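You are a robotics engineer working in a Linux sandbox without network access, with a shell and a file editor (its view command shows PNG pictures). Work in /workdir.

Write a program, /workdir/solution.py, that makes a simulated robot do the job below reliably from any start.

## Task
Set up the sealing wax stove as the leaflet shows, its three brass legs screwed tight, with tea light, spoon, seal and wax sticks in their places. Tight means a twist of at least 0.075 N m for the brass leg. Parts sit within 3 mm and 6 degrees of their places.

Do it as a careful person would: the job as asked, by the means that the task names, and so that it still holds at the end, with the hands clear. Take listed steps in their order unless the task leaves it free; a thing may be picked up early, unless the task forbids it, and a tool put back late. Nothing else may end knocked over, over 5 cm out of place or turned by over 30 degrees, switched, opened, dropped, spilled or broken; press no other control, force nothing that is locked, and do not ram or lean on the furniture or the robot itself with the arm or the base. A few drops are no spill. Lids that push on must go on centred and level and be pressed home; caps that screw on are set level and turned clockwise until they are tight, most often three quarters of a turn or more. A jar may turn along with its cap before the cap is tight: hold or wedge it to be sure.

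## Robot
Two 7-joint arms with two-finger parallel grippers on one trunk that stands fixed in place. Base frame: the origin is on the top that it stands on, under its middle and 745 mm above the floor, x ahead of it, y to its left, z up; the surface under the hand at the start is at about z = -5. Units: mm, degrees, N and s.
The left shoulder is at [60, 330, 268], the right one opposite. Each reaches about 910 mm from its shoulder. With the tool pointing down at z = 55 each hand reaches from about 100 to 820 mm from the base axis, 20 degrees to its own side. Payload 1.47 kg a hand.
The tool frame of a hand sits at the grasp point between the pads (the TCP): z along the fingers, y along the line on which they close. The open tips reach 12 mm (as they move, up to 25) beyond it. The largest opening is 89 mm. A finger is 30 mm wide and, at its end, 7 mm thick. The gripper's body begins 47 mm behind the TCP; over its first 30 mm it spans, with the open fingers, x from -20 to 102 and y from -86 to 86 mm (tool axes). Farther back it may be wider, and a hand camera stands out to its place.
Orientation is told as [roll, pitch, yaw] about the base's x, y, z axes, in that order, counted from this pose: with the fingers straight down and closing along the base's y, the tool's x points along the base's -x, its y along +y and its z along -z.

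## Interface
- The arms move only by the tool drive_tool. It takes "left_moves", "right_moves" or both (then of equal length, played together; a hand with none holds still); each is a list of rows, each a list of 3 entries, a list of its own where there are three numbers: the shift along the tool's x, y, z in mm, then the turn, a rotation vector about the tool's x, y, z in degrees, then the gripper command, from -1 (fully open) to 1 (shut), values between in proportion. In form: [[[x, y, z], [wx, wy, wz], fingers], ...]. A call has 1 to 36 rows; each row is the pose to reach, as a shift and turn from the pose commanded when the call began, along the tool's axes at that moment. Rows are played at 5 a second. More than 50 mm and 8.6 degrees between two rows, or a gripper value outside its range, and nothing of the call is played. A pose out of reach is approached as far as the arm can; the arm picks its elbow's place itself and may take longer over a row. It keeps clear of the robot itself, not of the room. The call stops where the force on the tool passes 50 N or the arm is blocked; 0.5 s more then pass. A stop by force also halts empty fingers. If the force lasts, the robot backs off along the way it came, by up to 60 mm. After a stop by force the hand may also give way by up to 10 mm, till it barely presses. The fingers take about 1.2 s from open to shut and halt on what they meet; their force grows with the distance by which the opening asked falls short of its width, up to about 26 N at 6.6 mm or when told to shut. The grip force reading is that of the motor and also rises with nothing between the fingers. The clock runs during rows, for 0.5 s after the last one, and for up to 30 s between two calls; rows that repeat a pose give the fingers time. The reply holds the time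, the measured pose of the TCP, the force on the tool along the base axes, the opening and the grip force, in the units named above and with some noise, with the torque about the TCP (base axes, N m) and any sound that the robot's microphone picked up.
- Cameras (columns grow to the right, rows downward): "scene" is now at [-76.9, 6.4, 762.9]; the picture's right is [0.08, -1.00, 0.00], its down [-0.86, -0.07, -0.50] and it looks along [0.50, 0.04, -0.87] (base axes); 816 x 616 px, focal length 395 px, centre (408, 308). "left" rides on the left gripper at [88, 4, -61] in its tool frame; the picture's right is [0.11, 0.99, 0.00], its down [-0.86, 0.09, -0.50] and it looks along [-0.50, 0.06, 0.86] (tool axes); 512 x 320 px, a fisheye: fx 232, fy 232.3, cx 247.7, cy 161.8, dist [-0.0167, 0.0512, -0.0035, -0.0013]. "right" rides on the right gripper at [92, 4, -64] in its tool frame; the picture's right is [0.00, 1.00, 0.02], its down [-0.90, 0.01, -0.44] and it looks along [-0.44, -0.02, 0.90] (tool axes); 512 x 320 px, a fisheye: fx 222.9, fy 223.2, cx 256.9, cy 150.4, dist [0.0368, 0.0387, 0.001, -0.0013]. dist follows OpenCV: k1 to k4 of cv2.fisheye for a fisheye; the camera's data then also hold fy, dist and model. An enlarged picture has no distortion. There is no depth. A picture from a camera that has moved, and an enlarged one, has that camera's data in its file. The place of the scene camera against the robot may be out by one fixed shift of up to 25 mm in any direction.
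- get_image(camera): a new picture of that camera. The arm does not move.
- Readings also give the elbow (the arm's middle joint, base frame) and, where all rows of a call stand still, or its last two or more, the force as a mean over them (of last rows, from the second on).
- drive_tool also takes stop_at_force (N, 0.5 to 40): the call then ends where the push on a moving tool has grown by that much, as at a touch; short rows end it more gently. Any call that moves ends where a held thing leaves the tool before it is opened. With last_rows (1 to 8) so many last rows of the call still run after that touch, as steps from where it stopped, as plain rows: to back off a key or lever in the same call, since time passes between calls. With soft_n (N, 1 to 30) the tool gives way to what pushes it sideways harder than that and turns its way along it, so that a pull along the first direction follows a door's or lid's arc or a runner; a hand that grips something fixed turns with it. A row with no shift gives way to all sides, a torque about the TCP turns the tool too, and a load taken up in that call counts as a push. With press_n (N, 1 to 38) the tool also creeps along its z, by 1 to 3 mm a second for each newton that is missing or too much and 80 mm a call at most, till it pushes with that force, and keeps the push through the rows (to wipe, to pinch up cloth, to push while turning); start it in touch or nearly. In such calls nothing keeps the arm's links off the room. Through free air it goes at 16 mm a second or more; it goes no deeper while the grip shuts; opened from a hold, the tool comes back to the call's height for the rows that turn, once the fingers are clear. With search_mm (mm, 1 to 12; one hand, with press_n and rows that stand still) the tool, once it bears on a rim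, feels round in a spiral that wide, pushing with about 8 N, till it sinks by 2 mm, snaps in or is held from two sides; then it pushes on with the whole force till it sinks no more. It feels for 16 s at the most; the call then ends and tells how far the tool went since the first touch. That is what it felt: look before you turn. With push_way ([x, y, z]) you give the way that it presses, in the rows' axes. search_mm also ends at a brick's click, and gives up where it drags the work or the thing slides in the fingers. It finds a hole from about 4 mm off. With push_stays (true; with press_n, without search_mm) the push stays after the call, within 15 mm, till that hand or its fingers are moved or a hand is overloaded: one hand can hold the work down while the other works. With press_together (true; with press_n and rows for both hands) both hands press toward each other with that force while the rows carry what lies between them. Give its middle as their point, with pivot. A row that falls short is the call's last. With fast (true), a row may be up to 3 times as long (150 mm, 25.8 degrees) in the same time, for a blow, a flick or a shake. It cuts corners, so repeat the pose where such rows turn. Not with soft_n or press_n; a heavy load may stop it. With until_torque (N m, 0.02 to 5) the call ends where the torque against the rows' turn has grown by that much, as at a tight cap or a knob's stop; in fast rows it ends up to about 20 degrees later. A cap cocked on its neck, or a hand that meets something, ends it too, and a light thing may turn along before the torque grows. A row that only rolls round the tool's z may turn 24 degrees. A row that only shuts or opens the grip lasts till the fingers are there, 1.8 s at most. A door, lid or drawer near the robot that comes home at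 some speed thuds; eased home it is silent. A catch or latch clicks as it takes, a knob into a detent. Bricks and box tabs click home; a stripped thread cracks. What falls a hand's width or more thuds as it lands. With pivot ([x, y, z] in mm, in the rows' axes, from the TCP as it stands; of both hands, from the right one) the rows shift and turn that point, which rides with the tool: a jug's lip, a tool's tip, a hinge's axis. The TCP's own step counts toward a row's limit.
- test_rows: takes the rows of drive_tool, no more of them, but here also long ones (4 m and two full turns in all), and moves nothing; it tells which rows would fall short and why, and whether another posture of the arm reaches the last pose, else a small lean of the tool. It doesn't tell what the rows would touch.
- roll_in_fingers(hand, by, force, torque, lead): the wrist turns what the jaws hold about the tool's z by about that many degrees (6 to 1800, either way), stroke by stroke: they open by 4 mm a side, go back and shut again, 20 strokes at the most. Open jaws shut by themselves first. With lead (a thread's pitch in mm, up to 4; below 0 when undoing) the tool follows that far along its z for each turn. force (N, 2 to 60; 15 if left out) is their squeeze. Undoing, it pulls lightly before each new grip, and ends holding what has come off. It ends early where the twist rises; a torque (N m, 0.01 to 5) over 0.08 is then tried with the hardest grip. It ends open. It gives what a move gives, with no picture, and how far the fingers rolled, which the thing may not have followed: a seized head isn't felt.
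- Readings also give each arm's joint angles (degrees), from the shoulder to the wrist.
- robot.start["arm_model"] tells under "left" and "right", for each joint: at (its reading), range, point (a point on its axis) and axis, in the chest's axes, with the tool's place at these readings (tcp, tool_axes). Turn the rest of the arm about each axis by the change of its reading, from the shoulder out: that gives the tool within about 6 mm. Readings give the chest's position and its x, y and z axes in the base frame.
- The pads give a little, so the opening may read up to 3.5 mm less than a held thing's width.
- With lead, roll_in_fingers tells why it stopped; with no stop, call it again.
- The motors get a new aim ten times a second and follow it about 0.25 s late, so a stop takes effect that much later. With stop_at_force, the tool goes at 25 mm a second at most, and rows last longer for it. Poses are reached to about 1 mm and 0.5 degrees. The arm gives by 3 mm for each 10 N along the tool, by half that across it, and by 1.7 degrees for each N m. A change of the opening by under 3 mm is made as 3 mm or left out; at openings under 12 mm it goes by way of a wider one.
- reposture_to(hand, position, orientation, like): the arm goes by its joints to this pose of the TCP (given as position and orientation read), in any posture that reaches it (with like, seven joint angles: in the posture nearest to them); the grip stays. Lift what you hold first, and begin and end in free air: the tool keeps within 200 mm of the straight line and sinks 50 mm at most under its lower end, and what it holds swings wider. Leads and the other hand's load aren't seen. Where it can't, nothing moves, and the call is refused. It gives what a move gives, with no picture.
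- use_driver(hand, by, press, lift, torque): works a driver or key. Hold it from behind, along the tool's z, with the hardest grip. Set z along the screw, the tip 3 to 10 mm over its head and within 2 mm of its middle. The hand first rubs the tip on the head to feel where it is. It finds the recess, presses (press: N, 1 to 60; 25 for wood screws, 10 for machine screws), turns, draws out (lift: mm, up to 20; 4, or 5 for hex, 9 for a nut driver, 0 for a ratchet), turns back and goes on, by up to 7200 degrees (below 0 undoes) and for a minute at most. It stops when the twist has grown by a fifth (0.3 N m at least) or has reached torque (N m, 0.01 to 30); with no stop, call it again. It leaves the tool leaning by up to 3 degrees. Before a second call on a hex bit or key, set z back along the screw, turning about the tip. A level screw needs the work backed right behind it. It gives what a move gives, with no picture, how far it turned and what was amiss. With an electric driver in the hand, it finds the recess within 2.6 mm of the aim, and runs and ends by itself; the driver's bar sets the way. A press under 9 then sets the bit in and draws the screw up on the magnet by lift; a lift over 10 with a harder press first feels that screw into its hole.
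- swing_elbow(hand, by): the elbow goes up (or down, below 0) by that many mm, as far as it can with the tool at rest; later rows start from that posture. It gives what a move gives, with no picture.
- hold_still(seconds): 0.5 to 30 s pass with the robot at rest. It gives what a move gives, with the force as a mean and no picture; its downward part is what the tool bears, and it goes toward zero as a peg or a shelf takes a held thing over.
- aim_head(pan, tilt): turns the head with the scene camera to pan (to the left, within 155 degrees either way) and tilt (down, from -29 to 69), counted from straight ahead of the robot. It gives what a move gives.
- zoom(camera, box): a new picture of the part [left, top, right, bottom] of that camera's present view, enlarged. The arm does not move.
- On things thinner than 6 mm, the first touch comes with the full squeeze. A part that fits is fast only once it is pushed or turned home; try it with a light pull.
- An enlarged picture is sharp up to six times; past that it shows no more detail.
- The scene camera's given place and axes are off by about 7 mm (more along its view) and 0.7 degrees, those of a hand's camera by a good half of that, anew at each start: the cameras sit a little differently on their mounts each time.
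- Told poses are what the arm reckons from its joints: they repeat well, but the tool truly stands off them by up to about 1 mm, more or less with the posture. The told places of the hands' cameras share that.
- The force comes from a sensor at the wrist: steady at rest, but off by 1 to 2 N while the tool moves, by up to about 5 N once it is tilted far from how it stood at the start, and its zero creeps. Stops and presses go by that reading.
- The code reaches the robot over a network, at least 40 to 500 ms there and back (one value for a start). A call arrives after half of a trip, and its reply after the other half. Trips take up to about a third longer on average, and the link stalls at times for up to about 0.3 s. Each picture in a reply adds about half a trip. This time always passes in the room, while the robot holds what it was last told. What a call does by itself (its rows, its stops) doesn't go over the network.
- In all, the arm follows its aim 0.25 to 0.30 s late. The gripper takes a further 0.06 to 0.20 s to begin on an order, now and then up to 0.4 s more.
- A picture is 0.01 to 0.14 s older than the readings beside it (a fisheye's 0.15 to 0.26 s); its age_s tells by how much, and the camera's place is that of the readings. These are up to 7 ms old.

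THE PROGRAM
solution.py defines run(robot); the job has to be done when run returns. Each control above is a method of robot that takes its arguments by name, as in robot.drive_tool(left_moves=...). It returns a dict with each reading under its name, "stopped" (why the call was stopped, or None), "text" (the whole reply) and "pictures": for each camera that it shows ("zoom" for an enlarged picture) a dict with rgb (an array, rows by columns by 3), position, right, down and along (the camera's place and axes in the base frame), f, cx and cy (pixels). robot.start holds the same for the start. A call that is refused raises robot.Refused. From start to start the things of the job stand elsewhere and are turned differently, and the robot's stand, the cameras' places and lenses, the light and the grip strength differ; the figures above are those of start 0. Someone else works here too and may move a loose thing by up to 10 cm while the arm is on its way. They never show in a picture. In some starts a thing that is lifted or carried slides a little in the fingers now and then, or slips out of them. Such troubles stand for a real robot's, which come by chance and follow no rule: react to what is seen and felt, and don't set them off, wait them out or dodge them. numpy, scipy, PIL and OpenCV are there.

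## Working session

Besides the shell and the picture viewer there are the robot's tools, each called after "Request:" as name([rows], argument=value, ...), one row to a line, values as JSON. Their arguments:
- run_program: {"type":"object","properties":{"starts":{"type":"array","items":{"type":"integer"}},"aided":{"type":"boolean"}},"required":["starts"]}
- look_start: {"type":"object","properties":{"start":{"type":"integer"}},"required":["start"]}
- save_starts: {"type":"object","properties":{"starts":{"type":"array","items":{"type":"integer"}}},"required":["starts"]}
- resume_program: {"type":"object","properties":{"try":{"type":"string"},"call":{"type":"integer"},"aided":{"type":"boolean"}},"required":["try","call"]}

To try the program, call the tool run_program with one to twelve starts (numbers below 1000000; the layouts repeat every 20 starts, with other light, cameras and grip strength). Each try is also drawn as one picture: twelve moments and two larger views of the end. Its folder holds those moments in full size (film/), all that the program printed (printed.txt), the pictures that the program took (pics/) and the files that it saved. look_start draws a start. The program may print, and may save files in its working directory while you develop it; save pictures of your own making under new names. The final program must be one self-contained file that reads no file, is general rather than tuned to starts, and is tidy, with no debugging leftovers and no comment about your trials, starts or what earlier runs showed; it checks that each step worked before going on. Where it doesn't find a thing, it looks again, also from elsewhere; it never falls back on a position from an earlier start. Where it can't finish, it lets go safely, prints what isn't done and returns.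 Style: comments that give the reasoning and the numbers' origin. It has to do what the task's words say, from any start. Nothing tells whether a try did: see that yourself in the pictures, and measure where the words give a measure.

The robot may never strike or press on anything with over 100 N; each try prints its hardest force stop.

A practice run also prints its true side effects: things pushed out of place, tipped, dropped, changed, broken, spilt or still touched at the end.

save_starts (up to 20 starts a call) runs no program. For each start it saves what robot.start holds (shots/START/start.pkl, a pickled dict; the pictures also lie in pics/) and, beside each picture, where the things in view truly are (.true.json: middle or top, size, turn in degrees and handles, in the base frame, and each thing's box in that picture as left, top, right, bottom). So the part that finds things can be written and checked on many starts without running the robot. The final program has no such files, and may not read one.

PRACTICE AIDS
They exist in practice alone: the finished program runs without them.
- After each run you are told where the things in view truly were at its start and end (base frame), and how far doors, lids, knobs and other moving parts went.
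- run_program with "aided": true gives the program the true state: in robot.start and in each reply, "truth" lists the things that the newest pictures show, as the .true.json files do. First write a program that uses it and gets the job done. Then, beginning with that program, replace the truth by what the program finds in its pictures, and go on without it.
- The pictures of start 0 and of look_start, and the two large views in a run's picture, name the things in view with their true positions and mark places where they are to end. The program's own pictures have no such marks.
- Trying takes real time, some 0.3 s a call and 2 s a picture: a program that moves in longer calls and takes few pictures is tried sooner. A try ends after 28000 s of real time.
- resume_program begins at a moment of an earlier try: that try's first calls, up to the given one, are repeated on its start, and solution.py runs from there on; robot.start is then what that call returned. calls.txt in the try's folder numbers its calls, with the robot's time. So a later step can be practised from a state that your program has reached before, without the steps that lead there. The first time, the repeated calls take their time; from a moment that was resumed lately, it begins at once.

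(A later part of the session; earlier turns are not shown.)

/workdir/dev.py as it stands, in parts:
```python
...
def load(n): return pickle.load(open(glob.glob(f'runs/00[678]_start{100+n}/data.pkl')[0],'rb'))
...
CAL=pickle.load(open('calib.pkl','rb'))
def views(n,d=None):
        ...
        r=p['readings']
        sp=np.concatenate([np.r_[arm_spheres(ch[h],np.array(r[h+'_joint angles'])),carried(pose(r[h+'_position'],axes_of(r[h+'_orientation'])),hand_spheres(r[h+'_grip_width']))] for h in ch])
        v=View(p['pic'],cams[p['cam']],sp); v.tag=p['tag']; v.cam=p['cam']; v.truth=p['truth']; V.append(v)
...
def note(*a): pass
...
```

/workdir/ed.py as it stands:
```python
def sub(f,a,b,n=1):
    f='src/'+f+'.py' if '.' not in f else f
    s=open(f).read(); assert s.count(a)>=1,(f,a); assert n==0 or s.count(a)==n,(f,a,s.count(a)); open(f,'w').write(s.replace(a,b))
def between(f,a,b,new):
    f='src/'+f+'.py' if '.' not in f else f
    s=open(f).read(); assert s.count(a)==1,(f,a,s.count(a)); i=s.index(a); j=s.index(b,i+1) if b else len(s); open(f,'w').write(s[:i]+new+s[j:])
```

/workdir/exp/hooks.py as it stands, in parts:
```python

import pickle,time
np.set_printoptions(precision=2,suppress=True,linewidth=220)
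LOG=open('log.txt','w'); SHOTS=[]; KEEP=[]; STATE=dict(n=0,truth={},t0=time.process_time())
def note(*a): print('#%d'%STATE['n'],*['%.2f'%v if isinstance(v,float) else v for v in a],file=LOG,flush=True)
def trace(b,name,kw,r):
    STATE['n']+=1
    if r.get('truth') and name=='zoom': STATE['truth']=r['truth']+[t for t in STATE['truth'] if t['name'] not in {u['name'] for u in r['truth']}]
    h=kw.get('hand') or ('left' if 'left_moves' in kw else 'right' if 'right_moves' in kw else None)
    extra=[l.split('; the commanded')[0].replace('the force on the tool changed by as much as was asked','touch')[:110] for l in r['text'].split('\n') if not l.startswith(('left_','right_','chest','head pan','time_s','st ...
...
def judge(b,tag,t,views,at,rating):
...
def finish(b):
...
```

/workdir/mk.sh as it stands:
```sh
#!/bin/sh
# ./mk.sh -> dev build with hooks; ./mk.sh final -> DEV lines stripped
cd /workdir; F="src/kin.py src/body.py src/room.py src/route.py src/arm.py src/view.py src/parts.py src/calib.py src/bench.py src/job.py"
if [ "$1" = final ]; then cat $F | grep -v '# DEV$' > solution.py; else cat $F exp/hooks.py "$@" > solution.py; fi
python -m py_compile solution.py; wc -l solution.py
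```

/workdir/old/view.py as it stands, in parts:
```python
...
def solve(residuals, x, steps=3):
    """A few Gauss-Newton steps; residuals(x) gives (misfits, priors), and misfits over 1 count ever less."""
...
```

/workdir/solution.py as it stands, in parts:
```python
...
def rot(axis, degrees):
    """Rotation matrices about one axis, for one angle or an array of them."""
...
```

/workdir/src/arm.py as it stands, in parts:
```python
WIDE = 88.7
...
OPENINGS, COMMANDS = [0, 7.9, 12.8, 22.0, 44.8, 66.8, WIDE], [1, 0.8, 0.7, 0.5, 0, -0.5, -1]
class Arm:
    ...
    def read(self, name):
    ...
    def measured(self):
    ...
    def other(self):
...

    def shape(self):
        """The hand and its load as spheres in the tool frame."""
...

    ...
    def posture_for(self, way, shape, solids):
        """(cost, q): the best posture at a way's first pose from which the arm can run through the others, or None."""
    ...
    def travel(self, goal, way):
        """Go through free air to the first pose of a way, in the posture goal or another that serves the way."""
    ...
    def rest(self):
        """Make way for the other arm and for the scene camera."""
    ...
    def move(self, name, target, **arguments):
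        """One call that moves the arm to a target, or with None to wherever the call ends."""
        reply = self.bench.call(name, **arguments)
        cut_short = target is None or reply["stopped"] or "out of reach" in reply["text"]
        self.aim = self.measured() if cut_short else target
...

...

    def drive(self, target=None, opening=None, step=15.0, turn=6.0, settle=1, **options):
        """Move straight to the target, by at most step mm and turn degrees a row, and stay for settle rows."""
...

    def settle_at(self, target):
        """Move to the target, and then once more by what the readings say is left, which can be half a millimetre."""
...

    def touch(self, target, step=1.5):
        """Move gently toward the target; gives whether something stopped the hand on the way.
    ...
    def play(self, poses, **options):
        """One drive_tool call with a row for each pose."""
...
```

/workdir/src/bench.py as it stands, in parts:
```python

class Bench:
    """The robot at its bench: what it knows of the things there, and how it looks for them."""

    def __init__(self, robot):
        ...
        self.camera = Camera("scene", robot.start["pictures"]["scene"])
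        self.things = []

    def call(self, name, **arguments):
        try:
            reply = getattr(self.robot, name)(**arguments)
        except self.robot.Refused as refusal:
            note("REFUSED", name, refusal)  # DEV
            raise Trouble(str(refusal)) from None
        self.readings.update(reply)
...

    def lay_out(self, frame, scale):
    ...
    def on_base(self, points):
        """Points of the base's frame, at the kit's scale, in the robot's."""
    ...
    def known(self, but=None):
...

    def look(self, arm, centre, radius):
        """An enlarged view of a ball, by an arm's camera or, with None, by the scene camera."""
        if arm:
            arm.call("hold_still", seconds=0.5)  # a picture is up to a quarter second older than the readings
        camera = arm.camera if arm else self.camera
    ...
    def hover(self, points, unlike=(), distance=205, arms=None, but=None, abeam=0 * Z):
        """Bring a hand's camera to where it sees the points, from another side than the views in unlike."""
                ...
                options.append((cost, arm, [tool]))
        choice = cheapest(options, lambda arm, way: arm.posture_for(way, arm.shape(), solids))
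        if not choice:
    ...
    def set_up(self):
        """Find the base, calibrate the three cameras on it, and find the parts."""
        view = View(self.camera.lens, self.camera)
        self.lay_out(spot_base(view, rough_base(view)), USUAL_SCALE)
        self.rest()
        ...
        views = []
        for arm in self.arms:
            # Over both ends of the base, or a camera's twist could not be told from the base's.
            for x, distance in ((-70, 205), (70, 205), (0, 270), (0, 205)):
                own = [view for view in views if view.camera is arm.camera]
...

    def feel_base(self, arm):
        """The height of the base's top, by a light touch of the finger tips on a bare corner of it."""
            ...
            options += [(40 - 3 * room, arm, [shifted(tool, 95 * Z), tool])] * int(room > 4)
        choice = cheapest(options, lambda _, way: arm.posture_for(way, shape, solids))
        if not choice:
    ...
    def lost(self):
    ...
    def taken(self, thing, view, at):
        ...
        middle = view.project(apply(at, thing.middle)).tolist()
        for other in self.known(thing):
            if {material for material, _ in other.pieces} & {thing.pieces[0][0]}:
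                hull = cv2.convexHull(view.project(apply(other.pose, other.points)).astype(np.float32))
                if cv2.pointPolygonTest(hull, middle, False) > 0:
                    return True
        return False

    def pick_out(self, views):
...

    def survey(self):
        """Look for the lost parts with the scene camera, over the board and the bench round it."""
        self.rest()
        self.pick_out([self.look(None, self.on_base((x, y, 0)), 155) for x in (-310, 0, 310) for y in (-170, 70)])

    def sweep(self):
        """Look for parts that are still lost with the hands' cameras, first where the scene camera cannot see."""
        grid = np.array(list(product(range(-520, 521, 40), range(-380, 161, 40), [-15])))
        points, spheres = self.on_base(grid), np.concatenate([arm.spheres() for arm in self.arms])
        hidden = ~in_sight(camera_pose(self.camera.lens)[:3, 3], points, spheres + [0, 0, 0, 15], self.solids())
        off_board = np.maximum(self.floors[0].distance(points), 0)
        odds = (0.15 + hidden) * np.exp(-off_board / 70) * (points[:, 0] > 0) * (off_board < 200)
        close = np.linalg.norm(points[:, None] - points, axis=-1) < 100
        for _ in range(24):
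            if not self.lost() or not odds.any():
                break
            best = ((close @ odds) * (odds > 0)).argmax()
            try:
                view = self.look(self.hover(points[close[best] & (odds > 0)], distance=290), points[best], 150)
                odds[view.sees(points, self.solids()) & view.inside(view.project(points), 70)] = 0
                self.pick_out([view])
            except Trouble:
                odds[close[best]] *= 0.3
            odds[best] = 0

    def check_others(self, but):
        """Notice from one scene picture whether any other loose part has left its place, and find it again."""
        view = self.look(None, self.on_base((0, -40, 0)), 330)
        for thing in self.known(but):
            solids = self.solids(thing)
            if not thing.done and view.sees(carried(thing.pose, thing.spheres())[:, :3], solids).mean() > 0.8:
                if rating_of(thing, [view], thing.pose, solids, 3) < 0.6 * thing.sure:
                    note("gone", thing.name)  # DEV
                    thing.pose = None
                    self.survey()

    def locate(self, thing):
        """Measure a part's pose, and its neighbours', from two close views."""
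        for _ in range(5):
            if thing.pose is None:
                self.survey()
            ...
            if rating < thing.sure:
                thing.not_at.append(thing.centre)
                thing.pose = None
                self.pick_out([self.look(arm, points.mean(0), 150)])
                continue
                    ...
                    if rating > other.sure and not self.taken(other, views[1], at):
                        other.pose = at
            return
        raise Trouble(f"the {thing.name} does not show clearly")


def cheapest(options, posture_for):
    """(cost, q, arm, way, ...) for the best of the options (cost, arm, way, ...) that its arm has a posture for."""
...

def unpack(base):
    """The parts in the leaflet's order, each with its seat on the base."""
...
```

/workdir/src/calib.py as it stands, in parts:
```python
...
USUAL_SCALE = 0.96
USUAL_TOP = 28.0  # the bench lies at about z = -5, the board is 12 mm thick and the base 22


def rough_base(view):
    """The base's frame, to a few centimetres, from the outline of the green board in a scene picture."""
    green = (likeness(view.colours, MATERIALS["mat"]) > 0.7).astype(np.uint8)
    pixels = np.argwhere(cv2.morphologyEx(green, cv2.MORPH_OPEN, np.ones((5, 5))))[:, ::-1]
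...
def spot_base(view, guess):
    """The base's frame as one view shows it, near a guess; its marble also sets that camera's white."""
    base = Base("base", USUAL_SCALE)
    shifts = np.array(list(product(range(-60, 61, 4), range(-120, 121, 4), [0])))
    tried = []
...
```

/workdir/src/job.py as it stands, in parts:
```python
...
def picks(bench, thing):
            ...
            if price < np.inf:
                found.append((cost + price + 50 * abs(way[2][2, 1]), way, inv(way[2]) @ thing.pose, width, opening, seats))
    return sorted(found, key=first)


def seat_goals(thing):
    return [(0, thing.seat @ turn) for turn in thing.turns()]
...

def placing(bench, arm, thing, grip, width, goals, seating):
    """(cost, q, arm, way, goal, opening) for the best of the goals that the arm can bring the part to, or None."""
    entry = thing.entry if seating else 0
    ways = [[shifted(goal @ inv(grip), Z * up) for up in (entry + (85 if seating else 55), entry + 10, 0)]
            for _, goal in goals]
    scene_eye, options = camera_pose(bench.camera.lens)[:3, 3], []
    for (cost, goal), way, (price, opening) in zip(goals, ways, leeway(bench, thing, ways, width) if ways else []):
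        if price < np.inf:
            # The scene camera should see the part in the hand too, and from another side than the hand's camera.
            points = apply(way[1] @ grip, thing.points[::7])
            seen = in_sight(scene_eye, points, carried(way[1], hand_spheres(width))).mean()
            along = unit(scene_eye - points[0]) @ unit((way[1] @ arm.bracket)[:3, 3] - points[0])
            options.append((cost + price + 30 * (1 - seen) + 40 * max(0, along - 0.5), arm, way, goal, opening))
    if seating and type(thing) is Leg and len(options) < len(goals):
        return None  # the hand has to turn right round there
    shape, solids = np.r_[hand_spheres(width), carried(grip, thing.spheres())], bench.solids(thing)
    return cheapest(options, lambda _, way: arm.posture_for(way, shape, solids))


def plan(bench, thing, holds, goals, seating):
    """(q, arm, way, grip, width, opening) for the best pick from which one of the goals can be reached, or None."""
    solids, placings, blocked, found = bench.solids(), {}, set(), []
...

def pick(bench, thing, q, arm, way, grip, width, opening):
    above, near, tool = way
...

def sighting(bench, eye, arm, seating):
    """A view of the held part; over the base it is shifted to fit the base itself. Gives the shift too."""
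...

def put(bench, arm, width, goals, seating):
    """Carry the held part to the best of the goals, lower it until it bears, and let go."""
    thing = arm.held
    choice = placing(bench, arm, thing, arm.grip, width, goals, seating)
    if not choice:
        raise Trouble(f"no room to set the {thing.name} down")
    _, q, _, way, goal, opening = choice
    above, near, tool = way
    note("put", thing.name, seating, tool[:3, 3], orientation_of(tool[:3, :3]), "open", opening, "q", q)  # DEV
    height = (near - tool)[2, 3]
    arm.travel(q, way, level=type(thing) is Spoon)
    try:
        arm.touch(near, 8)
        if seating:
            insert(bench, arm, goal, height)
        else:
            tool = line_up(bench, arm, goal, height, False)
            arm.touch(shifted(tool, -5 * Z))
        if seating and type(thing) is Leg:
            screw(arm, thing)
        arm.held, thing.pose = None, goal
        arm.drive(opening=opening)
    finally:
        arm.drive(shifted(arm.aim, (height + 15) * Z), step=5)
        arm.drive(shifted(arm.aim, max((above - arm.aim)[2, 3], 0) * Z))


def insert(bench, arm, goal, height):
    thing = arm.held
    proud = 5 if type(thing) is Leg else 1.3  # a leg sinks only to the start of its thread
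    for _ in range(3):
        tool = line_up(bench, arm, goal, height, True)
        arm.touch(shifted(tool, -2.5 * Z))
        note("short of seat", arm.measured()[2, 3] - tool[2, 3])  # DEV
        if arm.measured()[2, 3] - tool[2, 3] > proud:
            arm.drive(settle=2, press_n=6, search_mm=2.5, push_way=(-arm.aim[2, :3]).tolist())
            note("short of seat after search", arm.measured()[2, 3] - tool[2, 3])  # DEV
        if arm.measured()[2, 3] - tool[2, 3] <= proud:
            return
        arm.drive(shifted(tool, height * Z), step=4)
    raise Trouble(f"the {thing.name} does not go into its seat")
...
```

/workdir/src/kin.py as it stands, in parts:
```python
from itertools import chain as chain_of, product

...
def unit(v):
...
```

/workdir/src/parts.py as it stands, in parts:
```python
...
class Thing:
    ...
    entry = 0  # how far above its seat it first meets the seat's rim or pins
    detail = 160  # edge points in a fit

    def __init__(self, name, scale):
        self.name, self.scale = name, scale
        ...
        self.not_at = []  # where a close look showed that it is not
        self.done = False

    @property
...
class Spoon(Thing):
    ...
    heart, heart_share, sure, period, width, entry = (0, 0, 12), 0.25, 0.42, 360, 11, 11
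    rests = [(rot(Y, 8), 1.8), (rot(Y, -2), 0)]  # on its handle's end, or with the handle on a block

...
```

```bash
cd /workdir && python - <<'E'
from ed import *
sub('arm','''    def drive(self, target''','''    def wait(self, seconds):
        self.move("hold_still", self.aim, seconds=seconds)

    def drive(self, target''')
sub('arm','''    def settle_at(self''','''    def withdraw(self, near, above):
        """Slowly out from between things, then on up, even if the load slips on the way."""
        try:
            self.drive(near, step=5)
        finally:
            self.drive(above)

    def settle_at(self''')
# calib
sub('calib','''def rough_base(view):
    """The base's frame, to a few centimetres, from the outline of the green board in a scene picture."""
''','''def guess_white(view):
    """A first white for a view's camera, whatever its cast: the least red colour in the picture is the mat's."""
    colours = np.log(cv2.blur(view.plain, (5, 5))).reshape(-1, 3)
    tints = (colours - colours[:, 1:2])[colours[:, 1] > np.log(35)]
    mat = np.median(tints[tints[:, 0] <= np.percentile(tints[:, 0], 2)], 0)
    view.camera.white = np.log(170) + mat - MAT_TINT
    view.balance()


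def rough_base(view):
    """The base's frame, to a few centimetres, from the outline of the green board in a scene picture."""
    guess_white(view)
''')
sub('calib','''USUAL_TOP = 28.0''','''MAT_TINT = (-0.48, 0, -0.15)  # the logarithms of the mat's red and blue against the marble's, at equal green
USUAL_TOP = 28.0''')
sub('calib','''    base = Base("base", USUAL_SCALE)
''','''    guess_white(view)
    base = Base("base", USUAL_SCALE)
''')
# parts
sub('parts','''    detail = 160  # edge points in a fit
''','''    detail = 160  # edge points in a fit
    spills = False  # whether it has to be carried level
''')
sub('parts','''        self.done = False
''','''        self.lost_at = None  # where it was when it last went missing
        self.setbacks = 0
        self.done = False
''')
sub('parts','''    rests = [(rot(Y, 8), 1.8)''','''    spills = True  # wax beads lie in its bowl
    rests = [(rot(Y, 8), 1.8)''')
# bench
sub('bench','''        self.things = []

    def call''','''        self.things = []
        self.rng = np.random.default_rng(0)
        self.whim = 0.0  # chance added to the costs of all choices after a setback, so that they do not just repeat

    def call''')
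sub('bench','raise Trouble(str(refusal)) from None','raise Refusal(str(refusal)) from None')
sub('bench','arm.call("hold_still", seconds=0.5)','arm.wait(0.5)')
between('bench','def cheapest(','def unpack(','')
sub('bench','''    def look(self''','''    def ranked(self, options):
        """The options (cost, ...) from the cheapest on."""
        return sorted([(cost + self.whim * self.rng.random(), *more) for cost, *more in options], key=first)

    def cheapest(self, options, shape, solids):
        """(cost, q, arm, way, ...) for the best option (cost, arm, way, ...) that its arm has a posture for, or None."""
        found = []
        for cost, arm, way, *more in self.ranked(options)[:150]:
            if len(found) > 7 or found and cost > min(map(first, found)) - 2:
                break
            posture = arm.posture_for(way, arm.shape() if shape is None else shape, solids)
            if posture:
                found.append((cost + 0.2 * posture[0], posture[1], arm, way, *more))
        return min(found, key=first, default=None)

    def look(self''')
sub('bench','cheapest(options, lambda arm, way: arm.posture_for(way, arm.shape(), solids))','self.cheapest(options, None, solids)')
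sub('bench','cheapest(options, lambda _, way: arm.posture_for(way, shape, solids))','self.cheapest(options, shape, solids)')
sub('bench','''        view = View(self.camera.lens, self.camera)
''','''        self.things, view = [], View(self.camera.lens, self.camera)
''')
sub('bench','''        for arm in self.arms:
            # Over both''','''        for arm in self.arms:
            arm.camera.mount = np.eye(4)
            # Over both''')
sub('bench','''    def feel_base(self''','''    def turn_head(self, pan):
        self.call("aim_head", pan=pan, tilt=60)  # the board lies about 60 degrees down from the head
        self.camera = Camera("scene", self.call("get_image", camera="scene")["pictures"]["scene"])

    def feel_base(self''')
between('bench','    def survey(self)','    def locate(','''    def survey(self):
        """Look for the lost parts with the scene camera: on and near the board, then over the rest of the bench."""
        self.rest()
        for places in (product((-310, 0, 310), (-170, 70)), [*product((-540, 520), (-170, 70)), *BENCH_EDGE]):
            if self.lost():
                self.pick_out([self.look(None, self.on_base((x, y, 0)), 155) for x, y in places])

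    def sweep(self):
        """Look for parts that are still lost with the hands' cameras.

        The likeliest places come first: hidden from the scene camera, and near the board or where a part went missing.
        """
        points = self.on_base(list(product(range(-640, 561, 40), range(-420, 241, 40), [-15])))
        spheres = np.concatenate([arm.spheres() for arm in self.arms])
        hidden = ~in_sight(camera_pose(self.camera.lens)[:3, 3], points, spheres + [0, 0, 0, 15], self.solids())
        odds = np.exp(-np.maximum(self.floors[0].distance(points), 0) / 70)
        for place in [thing.lost_at for thing in self.lost() if thing.lost_at is not None]:
            odds += 3 * np.exp(-np.linalg.norm((points - place)[:, :2], axis=1) / 110)
        odds *= (0.15 + hidden) * (odds > 0.05)
        close = np.linalg.norm(points[:, None] - points, axis=-1) < 100
        for _ in range(24):
            if not self.lost() or not odds.any():
                break
            best = ((close @ odds) * (odds > 0)).argmax()
            try:
                view = self.look(self.hover(points[close[best] & (odds > 0)], distance=290), points[best], 150)
                odds[view.sees(points, self.solids()) & view.inside(view.project(points), 70)] = 0
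                self.pick_out([view])
            except Trouble:
                odds[close[best]] *= 0.3
            odds[best] = 0

    def check_others(self, but):
        """Notice from one scene picture whether any other loose part has left its place, and find it again."""
        view = self.look(None, self.on_base((0, -40, 0)), 330)
        for thing in self.known(but):
            solids = self.solids(thing)
            if not thing.done and view.sees(carried(thing.pose, thing.spheres())[:, :3], solids).mean() > 0.8:
                if rating_of(thing, [view], thing.pose, solids, 3) < 0.6 * thing.sure:
                    note("gone", thing.name)  # DEV
                    thing.lost_at, thing.pose = thing.centre, None
                    self.survey()

''')
sub('bench','''

class Bench:''','''

BENCH_EDGE = list(product((-450, -150, 150, 450), [-380]))  # in the base's frame: the strip behind the robot's feet


class Bench:''')
sub('bench','''                thing.not_at.append(thing.centre)
                thing.pose = None
''','''                thing.not_at.append(thing.centre)
                thing.lost_at, thing.pose = thing.centre if thing.lost_at is None else thing.lost_at, None
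''')
sub('bench','''                        other.pose = at
            return
''','''                        other.pose = at
            thing.lost_at, thing.not_at = None, []
            return
''')
E
cat > x1.py <<'E'
from dev import *
import json
R=[]
for d in sorted(glob.glob('shots/*'),key=lambda d:int(d[6:])):
    st=pickle.load(open(d+'/start.pkl','rb')); J=json.load(open(d+'/pics/000_scene.true.json')); J=J if isinstance(J,list) else [v for v in J.values() if isinstance(v,list)][0]
    T=[t for t in J if 'base' in t['name']][0]
    cam=Camera('scene',st['pictures']['scene']); v=View(cam.lens,cam)
    g=rough_base(v); w0=cam.white-cam.white[1]; at=spot_base(v,g); r=rate(Base('b',.96),v,at,[0,0,0],3)[0]; w1=cam.white-cam.white[1]
    e=(at[:3,3]-T['centre'])[:2]; R.append(w1-w0)
    if np.abs(e).max()>28 or r<.38 or np.abs(w1).max()>.15: print(d,np.exp(cam.white).round(),(w1-w0).round(2),'r %.2f'%r,e.round())
print(np.mean(R,0),np.std(R,0),np.abs(R).max(0))
E
python x1.py
```

```text
shots/0 [180. 177. 156.] [-0.07  0.   -0.01] r 0.36 [ 8. 12.]
shots/1 [179. 180. 173.] [ 0.01  0.   -0.05] r 0.37 [21.  5.]
shots/14 [187. 182. 171.] [ 0.02  0.   -0.03] r 0.47 [34.  7.]
shots/124 [233. 156. 122.] [-0.1   0.   -0.03] r 0.48 [17.  0.]
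shots/152 [182. 189. 160.] [-0.04  0.   -0.04] r 0.51 [ 17. -16.]
shots/160 [191. 176. 166.] [-0.07  0.    0.  ] r 0.38 [19. 13.]
shots/164 [182. 203. 194.] [0.   0.   0.01] r 0.36 [-3. 26.]
shots/170 [211. 207. 196.] [-0.01  0.    0.04] r 0.51 [32. -1.]
shots/174 [193. 186. 168.] [ 0.02  0.   -0.03] r 0.47 [10. 29.]
shots/181 [161. 156. 144.] [-0.03  0.    0.02] r 0.35 [-7.  8.]
shots/187 [182. 188. 176.] [-0.01  0.    0.06] r 0.51 [33. -5.]
shots/190 [183. 170. 164.] [-0.01  0.   -0.01] r 0.51 [33. -9.]
shots/193 [182. 176. 179.] [ 0.03  0.   -0.  ] r 0.40 [28. 10.]
shots/200 [175. 174. 176.] [0.03 0.   0.03] r 0.37 [33. -7.]
[-0.01  0.   -0.01] [0.04 0.   0.03] [0.1  0.   0.07]
```

```bash
cd /workdir && python - <<'E'
from ed import *
sub('job','''    return sorted(found, key=first)


def seat_goals''','''    return bench.ranked(found)


def seat_goals''')
sub('job','''                found.append((cost + price + 50 * abs(way[2][2, 1]), way, inv(way[2]) @ thing.pose, width, opening, seats))''','''                tool = way[2]
                found.append((cost + price + 50 * abs(tool[2, 1]), way, inv(tool) @ thing.pose, width, opening, seats))''')
between('job','def placing(','def plan(','''def placing(bench, arm, thing, grip, width, goals, seating):
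    """(cost, q, arm, way, goal, opening) for the best of the goals that the arm can bring the part to, or None."""
    near = 10 + thing.entry * seating
    above = max(near + 25, 90 + (bench.base.pose - thing.seat)[2, 3]) if seating else 55  # 90 clears the fork
    ways = [[shifted(goal @ inv(grip), Z * up) for up in (above, near, 0)] for _, goal in goals]
    scene_eye, options = camera_pose(bench.camera.lens)[:3, 3], []
    for (cost, goal), way, (price, opening) in zip(goals, ways, leeway(bench, thing, ways, width) if ways else []):
        if price < np.inf:
            # The scene camera should see the part in the hand too, and from another side than the hand's camera.
            points = apply(way[1] @ grip, thing.points[::7])
            seen = in_sight(scene_eye, points, carried(way[1], hand_spheres(width))).mean()
            along = unit(scene_eye - points[0]) @ unit((way[1] @ arm.bracket)[:3, 3] - points[0])
            lean = np.degrees(np.arccos(np.clip(-way[1][2, 2], -1, 1)))  # a level hand needs a long way round
            cost += price + 30 * (1 - seen) + 40 * max(0, along - 0.5) + max(0, lean - 47)
            options.append((cost, arm, way, goal, opening))
    if seating and type(thing) is Leg and len(options) < len(goals):
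        return None  # the hand has to turn right round there
    return bench.cheapest(options, np.r_[hand_spheres(width), carried(grip, thing.spheres())], bench.solids(thing))


''')
between('job','def pick(','def sighting(','''def last_look(bench, thing, arm):
    """How far the part lies from where the hand expects it. At this distance the arm's own error drops out."""
    view, solids = bench.look(arm, thing.centre, thing.radius + 20), bench.solids(thing)
    at = fit(thing, [view], thing.pose, (3, 3, 0.01, 0.01, 0.01, 0.3), solids)
    shift, across = apply(at - thing.pose, thing.middle), arm.aim[:3, 1]
    judge(bench, "near", thing, [view], at, rating_of(thing, [view], at, solids))  # DEV
    if not thing.upright:  # the camera may look along it, and only the way across it matters
        shift = across * (shift @ across)
    if rating_of(thing, [view], at, solids) < 0.17 or np.linalg.norm(shift) > 3.5:  # a bare place rates under 0.1
        raise Trouble(f"the {thing.name} is no longer where it was")
    return shift


def pick(bench, thing, q, arm, way, grip, width, opening):
    above, near, tool = way
    note("pick", thing.name, arm.hand, tool[:3, 3], orientation_of(tool[:3, :3]), "open", opening, "q", q)  # DEV
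    arm.other.rest()
    arm.drive(opening=opening)
    arm.travel(q, way)
    arm.approach(above, near)
    try:
        shift = last_look(bench, thing, arm)
        for aside in np.outer((0, 1.2, -1.2), tool[:3, 1]):  # the ring leaves the jaws less than a millimetre of room
            arm.settle_at(shifted(near, shift + aside))
            arm.touch(shifted(tool, shift + aside), 2.5)
            if np.linalg.norm((arm.measured() - tool)[:3, 3] - shift - aside) < 2.5:
                break
            arm.drive(shifted(near, shift + aside), step=5)
        else:
            raise Trouble(f"the fingers met something beside the {thing.name}")
        # Far enough under its width for the full squeeze, yet not shut, as the tips go deeper on their way.
        arm.drive(opening=max(width - 11, 0))
        if not -4.5 < arm.opening - width < 3:
            arm.drive(opening=opening)
            raise Trouble(f"the fingers missed the {thing.name}")
        arm.held, arm.grip, thing.pose = thing, grip, None
        arm.nominal = grip  # DEV
    finally:
        arm.withdraw(near, above)


''')
between('job','def put(','',"""def put(bench, arm, width, goals, seating):
    \"\"\"Carry the held part to the best of the goals, lower it until it bears, and let go.\"\"\"
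    thing = arm.held
    choice = placing(bench, arm, thing, arm.grip, width, goals, seating)
    if not choice:
        raise Trouble(f"no room to set the {thing.name} down")
    _, q, _, way, goal, opening = choice
    above, near, tool = way
    note("put", thing.name, seating, tool[:3, 3], orientation_of(tool[:3, :3]), "open", opening, "q", q)  # DEV
    height = (near - tool)[2, 3]
    arm.other.rest()
    arm.travel(q, way)
    arm.approach(above, near)
    try:
        if seating:
            insert(bench, arm, goal, height)
        else:
            tool = line_up(bench, arm, goal, height, False)
            arm.touch(shifted(tool, -10 * Z))
            note("short of mat", (arm.measured() - tool)[2, 3])  # DEV
            if (arm.measured() - tool)[2, 3] > 6:
                raise Trouble(f"something lies where the {thing.name} was to go")
        if seating and type(thing) is Leg:
            screw(arm, thing)
        arm.held, thing.pose = None, goal
        arm.drive(opening=opening)
    finally:
        rise = max((above - arm.aim)[2, 3], height + 15)
        arm.withdraw(shifted(arm.aim, (height + 15) * Z), shifted(arm.aim, rise * Z))


def insert(bench, arm, goal, height):
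    \"\"\"Lower the held part into its seat; where it lands on the rim, feel round for the way in.\"\"\"
    thing = arm.held
    proud = 5 if type(thing) is Leg else 2.3  # a leg sinks only to the start of its thread, 3.3 mm above its seat
    for _ in range(3):
        tool = line_up(bench, arm, goal, height, True)
        arm.touch(shifted(tool, -2.5 * Z))
        note("short of seat", arm.measured()[2, 3] - tool[2, 3])  # DEV
        if (arm.measured() - tool)[2, 3] > proud:
            arm.drive(settle=2, press_n=6, search_mm=2.5, push_way=(-arm.aim[2, :3]).tolist())
            note("short of seat after search", arm.measured()[2, 3] - tool[2, 3])  # DEV
        if (arm.measured() - tool)[2, 3] <= proud:
            return
        arm.drive(shifted(tool, height * Z), step=4)
    raise Trouble(f"the {thing.name} does not go into its seat")


TIGHT = 0.1  # N m: the 0.075 that the task asks for, and the wrist sensor's noise


def twist(arm, leg):
    \"\"\"Turn a leg on with the full grip until the pads slip on it; gives the twist that it stood.\"\"\"
    arm.drive(opening=leg.width + 8)
    if arm.spare_roll() < 60:
        arm.drive(arm.aim @ pose(axes=rot(Z, -60)), turn=20)
    arm.wait(2)
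    zero, twists = arm.read("torque")[2], []
    arm.drive(opening=0)
    for _ in range(7):
        arm.drive(arm.aim @ pose(axes=rot(Z, 7)), turn=3.5, settle=0)
        twists.append(arm.read("torque")[2] - zero)
    arm.drive(opening=leg.width + 8)
    note("twist", np.array(twists), np.mean(twists[2:]))  # DEV
    return np.mean(twists[2:])


def screw(arm, leg):
    \"\"\"Screw tight the leg that the hand has just set on its stud; its thread is about three turns long.\"\"\"
    # A quarter turn about the stud lets the thread take before the fingers let go to centre themselves.
    stud, start = pose((arm.measured() @ arm.grip)[:3, 3]), arm.aim
    arm.play([stud @ pose(-Z * turn / 360, rot(Z, -turn)) @ inv(stud) @ start
              for turn in np.linspace(0, np.clip(arm.spare_roll(), 1, 90), 16)[1:]], until_torque=0.12)
    arm.held, leg.pose = None, leg.seat
    arm.drive(opening=leg.width + 10)
    hold = next(leg.holds())[1]
    arm.settle_at(alike(leg, stud, arm.aim @ inv(hold)) @ hold)
    rolled = 0
    for _ in range(3):  # a call rolls for a minute, about 1000 degrees; the pitch is a millimetre
        reply = arm.move("roll_in_fingers", None, hand=arm.hand, by=1800, lead=leg.scale, torque=TIGHT)
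        rolled += reply["fingers rolled"]
        if reply["stopped"]:
            if rolled < 500:  # stiff so early, it sits cocked on its stud
                break
            if twist(arm, leg) > 0.85 * TIGHT or "torque asked" in reply["stopped"]:
                leg.done = True
                return
    arm.move("roll_in_fingers", None, hand=arm.hand, by=-min(rolled + 360, 1800), lead=-leg.scale)
    arm.drive(opening=leg.width - 11)
    if arm.opening > leg.width - 4:
        arm.held, arm.grip, leg.pose = leg, inv(hold), None
    raise Trouble(f"the {leg.name} does not screw tight")


def is_seated(bench, thing):
    \"\"\"Whether close views from several sides show the part in its place, well within the 3 mm and 6 degrees asked.\"\"\"
    solids, views = bench.solids(thing), []
    upper = apply(thing.seat, thing.points[thing.points[:, 2] > thing.middle[2]][::9])
    starts = [thing.seat, shifted(thing.seat, 0.7 * thing.entry * Z)]
    for _ in range(4):
        views.append(bench.look(bench.hover(upper, views, but=thing), thing.centre, thing.radius + 35))
        if len(views) > 1:
            rating, at = best_fit(thing.off_the_mat(), views, starts, (2, 2, 3, 3, 3, 4), solids)
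            judge(bench, "seated", thing, views, at, rating)  # DEV
            note("seated?", apply(at - thing.seat, thing.middle), apart(thing, at, thing.seat)[1])  # DEV
            if rating > 0.33 and np.less(apart(thing, at, thing.seat), (2.5, 5)).all():  # seated, it rates about 0.5
                return True
    return False


def set_aside(bench, thing):
    \"\"\"Move a part to a roomy spot on the mat, standing if the hand can manage that. Gives whether it was moved.\"\"\"
    holds = picks(bench, thing)
    for upright in sorted({True, thing.upright}, reverse=True):
        goals = spot_goals(bench, thing, upright)
        choice = plan(bench, thing, holds, goals, False) if goals else None
        if choice:
            pick(bench, thing, *choice)
            put(bench, choice[1], choice[4], goals, False)
            return True
    return False


def advance(bench, thing):
    \"\"\"One pick and place that brings a part nearer to its seat: into it, upright, or out of a tight corner.\"\"\"
    bench.check_others(thing)
    bench.locate(thing)
    choice = plan(bench, thing, picks(bench, thing), seat_goals(thing), True) if thing.upright else None
    if choice:
        pick(bench, thing, *choice)
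        put(bench, choice[1], choice[4], seat_goals(thing), True)
        thing.done = thing.done or is_seated(bench, thing)
    elif not set_aside(bench, thing):
        for other in bench.neighbours(thing):
            bench.locate(other)
            if set_aside(bench, other):
                return
        raise Trouble(f"no hand can take the {thing.name}")


def clear_hands(bench):
    \"\"\"Set down whatever a hand still holds: on a bare spot if it gets there, else gently right below.\"\"\"
    for arm, attempt in product(bench.arms, range(5)):
        thing = arm.held
        with suppress(Trouble):
            if thing and attempt < 4:
                bench.whim = 20 * attempt
                bench.check_others(thing)
                goals = spot_goals(bench, thing, True) + [(cost + 60, at) for cost, at in spot_goals(bench, thing, False)]
                put(bench, arm, arm.opening, goals, False)
            elif thing:
                start = arm.aim
                arm.touch(shifted(start, -start[2, 3] * Z), 4)
                arm.held, thing.lost_at = None, arm.aim[:3, 3]
                arm.drive(opening=min(arm.opening + 8, WIDE))
                arm.drive(start)
    with suppress(Trouble):
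        bench.rest()


def seat_all(bench, things):
    \"\"\"Seat parts among which the order is free; one that gives trouble waits for the others.\"\"\"
    for _ in range(16 * len(things)):
        thing = min((thing for thing in things if not thing.done), key=lambda thing: thing.setbacks, default=None)
        if thing is None:
            return
        if thing.setbacks > 6:
            break
        try:
            bench.whim = min(20 * thing.setbacks, 60)
            advance(bench, thing)
        except Trouble as trouble:
            print(f"Setback: {trouble}.")
            note("TROUBLE", trouble)  # DEV
            thing.setbacks += not isinstance(trouble, Slip)  # a slip says nothing against the way chosen
            clear_hands(bench)
    raise Trouble(f"the {things[0].name} cannot be seated")


def still_seated(bench, thing):
    \"\"\"A quick look by the scene camera, and close ones only if that leaves doubt.\"\"\"
    view = bench.look(None, thing.centre, 110)
    rating = rating_of(thing, [view], thing.seat, bench.solids(thing), 1.2)
    judge(bench, "still", thing, [view], thing.seat, rating)  # DEV
    return rating > thing.sure or is_seated(bench, thing)


def set_up_stove(bench):
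    for pan in (0, 20, -20, None):
        try:
            bench.set_up()
            break
        except Trouble as trouble:
            if pan is None:
                raise
            print(f"Setback: {trouble}.")
            note("TROUBLE", trouble)  # DEV
            bench.whim += 20
            bench.turn_head(pan)
    things = bench.things
    for _ in range(3):
        for step in (things[:3], things[3:4], things[4:5], things[5:6], things[6:7], things[7:]):  # as in the leaflet
            seat_all(bench, step)
        bench.rest()
        # Later work can only have disturbed what lies open; the spoon vouches for the ring that it rests on.
        for thing in things[5:]:
            thing.done = still_seated(bench, thing)
        if all(thing.done for thing in things):
            break


def run(robot):
    bench = Bench(robot)
    try:
        set_up_stove(bench)
    except Trouble as trouble:
        print(f"Giving up: {trouble}.")
        note("GIVING UP", trouble)  # DEV
    except Exception:  # DEV
        note("CRASH", traceback.format_exc()); print("CRASH"); STATE["limit"] = 10**9  # DEV
    finish(bench)  # DEV
    if bench.fixed:
        clear_hands(bench)
    left = [thing.name for thing in bench.things if not thing.done] if bench.things else ["all parts"]
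    print(f"Not in place: {', '.join(left)}." if left else "The stove is set up.")
""")
sub('kin','from itertools','from contextlib import suppress\nfrom itertools')
sub('bench','''        self.things = []
        self.rng''','''        self.things, self.fixed = [], []
        self.rng''')
sub('bench','''            for other in self.known(thing):
                if not other.done and np.linalg.norm(other.centre - thing.centre) < thing.radius + 40:
                    rating, at = triangulate(other, views, other.pose, self.floors, self.solids(other))
                    if rating > other.sure and not self.taken(other, views[1], at):
                        other.pose = at
''','''            for other in self.neighbours(thing):
                if np.linalg.norm(other.centre - thing.centre) < thing.radius + 40:  # within these views
                    rating, at = triangulate(other, views, other.pose, self.floors, self.solids(other))
                    if rating > other.sure and not self.taken(other, views[1], at):
                        other.pose = at
''')
sub('bench','''    def ranked(''','''    def neighbours(self, thing):
        """The loose parts that lie within a hand's width of a part, the nearest first."""
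        spheres = carried(thing.pose, thing.spheres())
        others = [(gaps(spheres, other.solids(), 99.0).min(), other) for other in self.known(thing) if not other.done]
        return [other for gap, other in sorted(others, key=first) if gap < 70]

    def ranked(''')
sub('arm','''    def withdraw(self''','''    def approach(self, above, near):
        """From above down to near, or back again if something is in the way."""
        if self.touch(near, 8) or np.linalg.norm((self.measured() - near)[:3, 3]) > 3:
            self.drive(above)
            raise Trouble(f"the {self.hand} hand's way down is blocked")

    def withdraw(self''')
sub('arm','''    def shape(self):''','''    def spare_roll(self):
        """How many degrees the wrist can still roll clockwise, seen along the fingers."""
        return self.chain.high[6] - 8 - self.q[6] * np.sign(self.chain.axis[6] @ self.chain.tool[:3, 2])

    def shape(self):''')
sub('exp/hooks.py','import pickle,time','import pickle,time,traceback')
sub('exp/hooks.py',"STATE=dict(n=0,","STATE=dict(n=0,limit=1700,")
sub('exp/hooks.py',"""    STATE['n']+=1
""","""    STATE['n']+=1
    if STATE['n']>STATE['limit']: raise RuntimeError('call limit')
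""")
E
./mk.sh
```

```text
1998 solution.py
```

```bash
cd /workdir && python - <<'E'
from dev import *
d=load(1)
for t in d['start']['truth']: print({k:v for k,v in t.items() if k not in('box','boxes')})
E
cat v4.py | head -30; ls /tmp/*.pkl old/*.pkl 2>/dev/null
```

```text
{'name': 'red wax stick', 'centre': [249.0, -211.0, 39.0], 'size': [10.0, 10.0, 74.0], 'yaw': 6.0, 'tilt': 0, 'foot_top_z': [1.0, 76.0]}
{'name': 'blue wax stick', 'centre': [247.0, -252.0, 39.0], 'size': [10.0, 10.0, 74.0], 'yaw': 87.0, 'tilt': 0, 'foot_top_z': [1.0, 76.0]}
{'name': 'tea light', 'centre': [297.0, 175.0, 9.0], 'size': [35.0, 35.0, 15.0], 'yaw': 55.0, 'tilt': 0, 'foot_top_z': [1.0, 16.0]}
{'name': 'wooden stove ring', 'centre': [466.0, 296.0, 6.0], 'size': [84.0, 84.0, 9.0], 'yaw': -58.0, 'tilt': 0, 'foot_top_z': [1.0, 11.0]}
{'name': 'melting spoon', 'centre': [367.0, -174.0, 14.0], 'size': [112.0, 39.0, 21.0], 'yaw': 116.0, 'tilt': 2, 'foot_top_z': [1.0, 26.0]}
{'name': 'seal stamp', 'centre': [207.0, 6.0, 38.0], 'size': [23.0, 23.0, 72.0], 'yaw': 130.0, 'tilt': 0, 'foot_top_z': [1.0, 74.0]}
{'name': 'brass leg', 'centre': [253.0, 344.0, 2.0], 'size': [14.0, 14.0, 50.0], 'yaw': 88.0, 'tilt': 107, 'foot_top_z': [-13.0, 16.0]}
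{'name': 'brass leg', 'centre': [231.0, 110.0, 8.0], 'size': [14.0, 14.0, 50.0], 'yaw': -150.0, 'tilt': 90, 'foot_top_z': [1.0, 15.0]}
{'name': 'brass leg', 'centre': [170.0, 241.0, -3.0], 'size': [14.0, 14.0, 50.0], 'yaw': 179.0, 'tilt': 90, 'foot_top_z': [-10.0, 4.0]}
{'name': 'marble stove base', 'centre': [317.0, 11.0, 41.0], 'size': [195.0, 102.0, 79.0], 'yaw': -93.0, 'tilt': 0, 'foot_top_z': [1.0, 81.0]}
{'name': 'leaflet', 'centre': [609.0, -5.0, 123.0], 'size': [420.0, 193.0, 265.0], 'yaw': -94.0, 'tilt': 0, 'foot_top_z': [-10.0, 256.0]}
{'name': 'green project board', 'centre': [335.0, 10.0, 2.0], 'size': [612.0, 297.0, 24.0], 'yaw': -93.0, 'tilt': 0, 'foot_top_z': [-10.0, 14.0]}
from dev import *
from multiprocessing import Pool
def one(n):
    cv2.setNumThreads(1); t0=time.time()
    d,c,V=views(n); b,o,floors,solids=fixed(c); K=kit(c['s']); out=[]; ims=[]
    for S in (d['start'],pickle.load(open(f'shots/{n}/start.pkl','rb'))):
        v=View(S['pictures']['scene'],Camera('scene',None)); out.append('%d'%np.linalg.norm((spot_base(v,rough_base(v))-c['F'])[:2,3]))
    H=[v for v in V if v.tag in K]; i=0
    while i<len(H)-1:
        v,w=H[i:i+2]; aim=[u.on_level([256,256],20) for u in (v,w)]
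        if v.tag!=w.tag or np.linalg.norm(aim[0]-aim[1])>(25 if v.tag[:2]=='br' else 90): i+=1; continue
        i+=2; t=K[v.tag]; T=np.array([u['centre'] for u in d['start']['truth'] if u['name']==v.tag])
        R=[triangulate(t,[v,w],at,floors,solids) for _,at in search(t,v,floors,solids,2)]
        if not R: out.append(v.tag[:3]+' none'); continue
        r,at=max(R,key=lambda p:p[0]); e=apply(at,mid(t))-T; e=e[np.linalg.norm(e,axis=1).argmin()]
        out.append('%s %d %.1f/%.1f'%(v.tag[:3],r*100,np.hypot(*e[:2]),e[2])); ims.append((np.linalg.norm(e),r,f'{n} {v.tag[:3]}',[draw(t,u,at,solids) for u in (v,w)],e,at,[resid(t,u,at,solids) for u in (v,w)]))
    return f'{n} %.0fs '%(time.time()-t0)+' | '.join(out),ims
if __name__=='__main__':
    A=[]
    for l,ims in Pool(2).imap(one,[int(a) for a in sys.argv[1:]] or range(20)): print(l); A+=ims
    pickle.dump(A,open('pics/fits.pkl','wb'))
```

```bash
cd /workdir && cat > sim.py <<'E'
"""kinematic dry run: python sim.py layouts | drops N"""
import dev
from dev import *
from multiprocessing import Pool
FITS=[(e[2],e[5],e[0]) for e in pickle.load(open('pics/fits.pkl','rb'))]
if not os.path.exists('starts.pkl'):
    S={}
    for n in range(20):
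        st=load(n)['start']; S[n]={k:v for k,v in st.items()}
    pickle.dump(S,open('starts.pkl','wb'))
STARTS=pickle.load(open('starts.pkl','rb'))
class Fake:
    class Refused(Exception): pass
    def __init__(s,n):
        s.start=STARTS[n]; s.ch={h:Chain(s.start,h) for h in('left','right')}; s.q={h:np.array(s.start[h+'_joint angles']) for h in s.ch}; s.w={h:88.7 for h in s.ch}; s.n=0; s.top=0; s.minroom=99; s.rng=np.random.default_rng(n)
    def reply(s,text=''):
        s.n+=1; r=dict(stopped=None,text=text)
        for h in s.ch:
            T=s.ch[h].forward(s.q[h]); r.update({h+'_position':T[:3,3],h+'_orientation':orientation_of(T[:3,:3]),h+'_joint angles':s.q[h].copy(),h+'_grip_width':s.w[h]})
        return r
    def watch(s,h,Q):
        a=[a for a in s.b.arms if a.hand==h][0]; Q=np.array(Q)
        if a.held: s.top=max(s.top,(s.ch[h].forward(Q)@a.grip)[:,2,3].max())
        if s.n>12: s.minroom=min(s.minroom,gaps(arm_spheres(s.ch[h],Q,1),s.b.solids()).min())
    def reposture_to(s,hand,position,orientation,like):
        if s.rng.random()<.1: raise s.Refused('no way')
        T=pose(position,axes_of(orientation)); q=s.ik(hand,np.array(like),T); s.watch(hand,np.linspace(s.q[hand],q,8)); s.q[hand]=q; return s.reply()
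    def ik(s,h,q,T):
        c=s.ch[h]
        for _ in range(4):
            M=c.links(q); t=M[-1]@c.tool; ax=np.array([m[:3,:3]@a for m,a in zip(M,c.axis)]); arms=t[:3,3]-[apply(m,p) for m,p in zip(M,c.point)]
            J=np.c_[np.radians(np.cross(ax,arms)),ax].T; e=np.r_[(T-t)[:3,3],rotvec(T[:3,:3]@t[:3,:3].T)]
            if np.abs(e).max()<.02: break
            d=J.T@np.linalg.solve(J@J.T+1e-3*np.eye(6),e); bad=(q+d>c.high)|(q+d<c.low)
            if bad.any(): J=J*~bad; d=J.T@np.linalg.solve(J@J.T+1e-3*np.eye(6),e)
            q=np.clip(q+d,c.low,c.high)
        return q
    def drive_tool(s,**kw):
        h='left' if 'left_moves' in kw else 'right'; rows=kw[h+'_moves']; T0=s.ch[h].forward(s.q[h]); Q=[]; last=T0
        assert len(rows)<=36
        for sh,rv,g in rows:
            T=T0@pose(sh,from_rotvec(rv))
            assert np.linalg.norm((T-last)[:3,3])<50 and np.linalg.norm(rotvec(T[:3,:3]@last[:3,:3].T))<8.6,'long row'
            last=T; s.q[h]=s.ik(h,s.q[h],T); Q.append(s.q[h])
        s.watch(h,Q); w=np.interp(-g,-np.array(COMMANDS),OPENINGS); s.w[h]=max(w,s.block.get(h,0))
        return s.reply('out of reach' if np.linalg.norm((s.ch[h].forward(s.q[h])-T)[:3,3])>1 else '')
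    def hold_still(s,seconds): return s.reply()
def bench_for(n):
    r=Fake(n); r.block={}; b=Bench(r); r.b=b; c=CAL[n]; b.lay_out(c['F'],c['s']); b.things=unpack(b.base)
    tags=['bra']*3+['tea','woo','mel','sea','red','blu']; F=[(t,at) for t,at,e in FITS if t.split()[0]==str(n) and e<8]
    for t,g in zip(b.things,tags):
        for i,(u,at) in enumerate(F):
            if u.split()[1]==g and all(o.pose is None or np.linalg.norm((o.pose-at)[:3,3])>6 for o in b.things): t.pose=at; break
        else: t.pose=t.seat; t.done=True
    b.locate=lambda t:[b.hover(carried(t.pose,t.spheres())[:,:3],but=t)]; b.check_others=lambda t:None
    return r,b
LOG=[]
_pick=dev.pick
def fpick(bench,thing,q,arm,way,grip,width,opening):
    bench.robot.block={arm.hand:width-.5}; bench.robot.top=0; LOG.append('%s%s'%(thing.name.split()[-1][:3] if 'wax' not in thing.name else thing.name[:3],arm.hand[0].upper())+'%d'%np.degrees(np.arccos(min(1,-way[2][2,2])))); _pick(bench,thing,q,arm,way,grip,width,opening)
def fweigh(bench,arm,seating):
    LOG[-1]+='>%d'%np.degrees(np.arccos(min(1,-arm.aim[2,2])))+'@%d'%bench.robot.top+('' if (arm.aim@arm.grip)[2,2]>.9 else 'lie'); return np.zeros(3)
def fscrew(arm,leg): leg.done=True
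def fnote(*a):
    if a[0] in('TROUBLE','replan'): LOG.append('!'+(str(a[1]) if a[0]=='TROUBLE' else 'replan'))
dev.pick=fpick; dev.weigh_up=fweigh; dev.last_look=lambda *a:np.zeros(3); dev.is_seated=lambda *a:True; dev.screw=fscrew; dev.note=fnote; dev.print=lambda *a:None
def layout(n):
    t0=time.time(); r,b=bench_for(n); LOG.clear(); b.rest(); T=b.things; miss=[t.name for t in T if t.done]
    try:
        for g in (T[:3],T[3:4],T[4:5],T[5:6],T[6:7],T[7:]): dev.seat_all(b,g)
    except Trouble as e: LOG.append('GAVE UP %s'%e)
    return '%d %.0fs n%d room%.0f %s %s'%(n,time.time()-t0,r.n,r.minroom,miss or '',' '.join(l for l in LOG if not re.match(r'\w+[LR][01]>0@1[0-3]\d$',l)))
def drop(k):
    t0=time.time(); rng=np.random.default_rng(k); n=k%20; r,b=bench_for(n); LOG.clear(); T=b.things; i=[0,1,2,2,6,7,8,3,4,5][k//20%10]
    for t in T[:i]: t.pose=t.seat; t.done=True
    t=T[i]; t.done=False; home=t.centre; t.pose=None; b.rest()
    for _ in range(999):
        axes,h=min(t.rests,key=lambda r:r[0][2,2]); p=home+rng.random()**2*(t.seat[:3,3]-home)+np.r_[rng.normal(0,60 if i<3 else 30,2),0]
        at=pose([p[0],p[1],0],rot(Z,rng.uniform(0,360)))@pose(Z*h*t.scale-axes@t.middle*[1,1,0],axes); L=levels(apply(at,t.points),b.floors)
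        at=shifted(at,Z*L.max())
        if np.ptp(L)<1 and gaps(np.c_[apply(at,t.points),0*t.points[:,0]],[s for s in b.solids() if s not in b.floors]).min()>0: break
    t.pose=at; c=t.centre
    try: dev.seat_all(b,[t])
    except Trouble as e: LOG.append('GAVE UP')
    return '%d %.0fs room%.0f %s %s'%(k,time.time()-t0,r.minroom,apply(inv(b.base.pose),c).round(),' '.join(LOG)[:200])
if __name__=='__main__':
    f=dict(layouts=layout,drops=drop)[sys.argv[1]]
    for l in Pool(2).imap(f,eval(sys.argv[2])): print(l,flush=True)
E
timeout 570 python sim.py layouts "range(20)" 2>&1 | cut -c1-330
```

```text
0 126s n257 room27  legL28>45@83 legL49>45@114 legL26>62@120 spoR2>0@119
1 95s n210 room11 ['brass leg'] legL62>45@77 legL28>62@86 bluR24>25@111
2 148s n279 room19  legL44>45@88 legR26>62@123 legL45>45@88 spoR1>0@149 redR25>25@121
3 92s n222 room8 ['brass leg'] legL59>30@75 legL28>62@117
4 121s n270 room16  legL62>30@80 legL30>62@93 legR28 !replan>62@775 rinL8>0@120 bluR24>24@120
5 95s n222 room22 ['brass leg'] legL44>45@150 legR46>45@206 rinL8>0@118 spoL16>7@147
6 103s n237 room10 ['brass leg'] legL21>76@143 legR45>45@110 spoR2>0@113
7 120s n196 room33  legL45>45@88 legL61>29@69 legL46>45@87 !no hand can take the spoon !no hand can take the spoon !no hand can take the spoon !no hand can take the spoon !no hand can take the spoon !no hand can take the spoon !no hand can take the spoon GAVE UP the spoon cannot be seated
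8 110s n276 room7 ['brass leg'] !replan legL27>62@116 !replan legR27>62@120 legL0 !replan>0@114 rinL8>0@114 !replan spoR8>0@114 seaL45>45@115lie seaL27>62@111 redR25>25@114 bluR24>25@114
```

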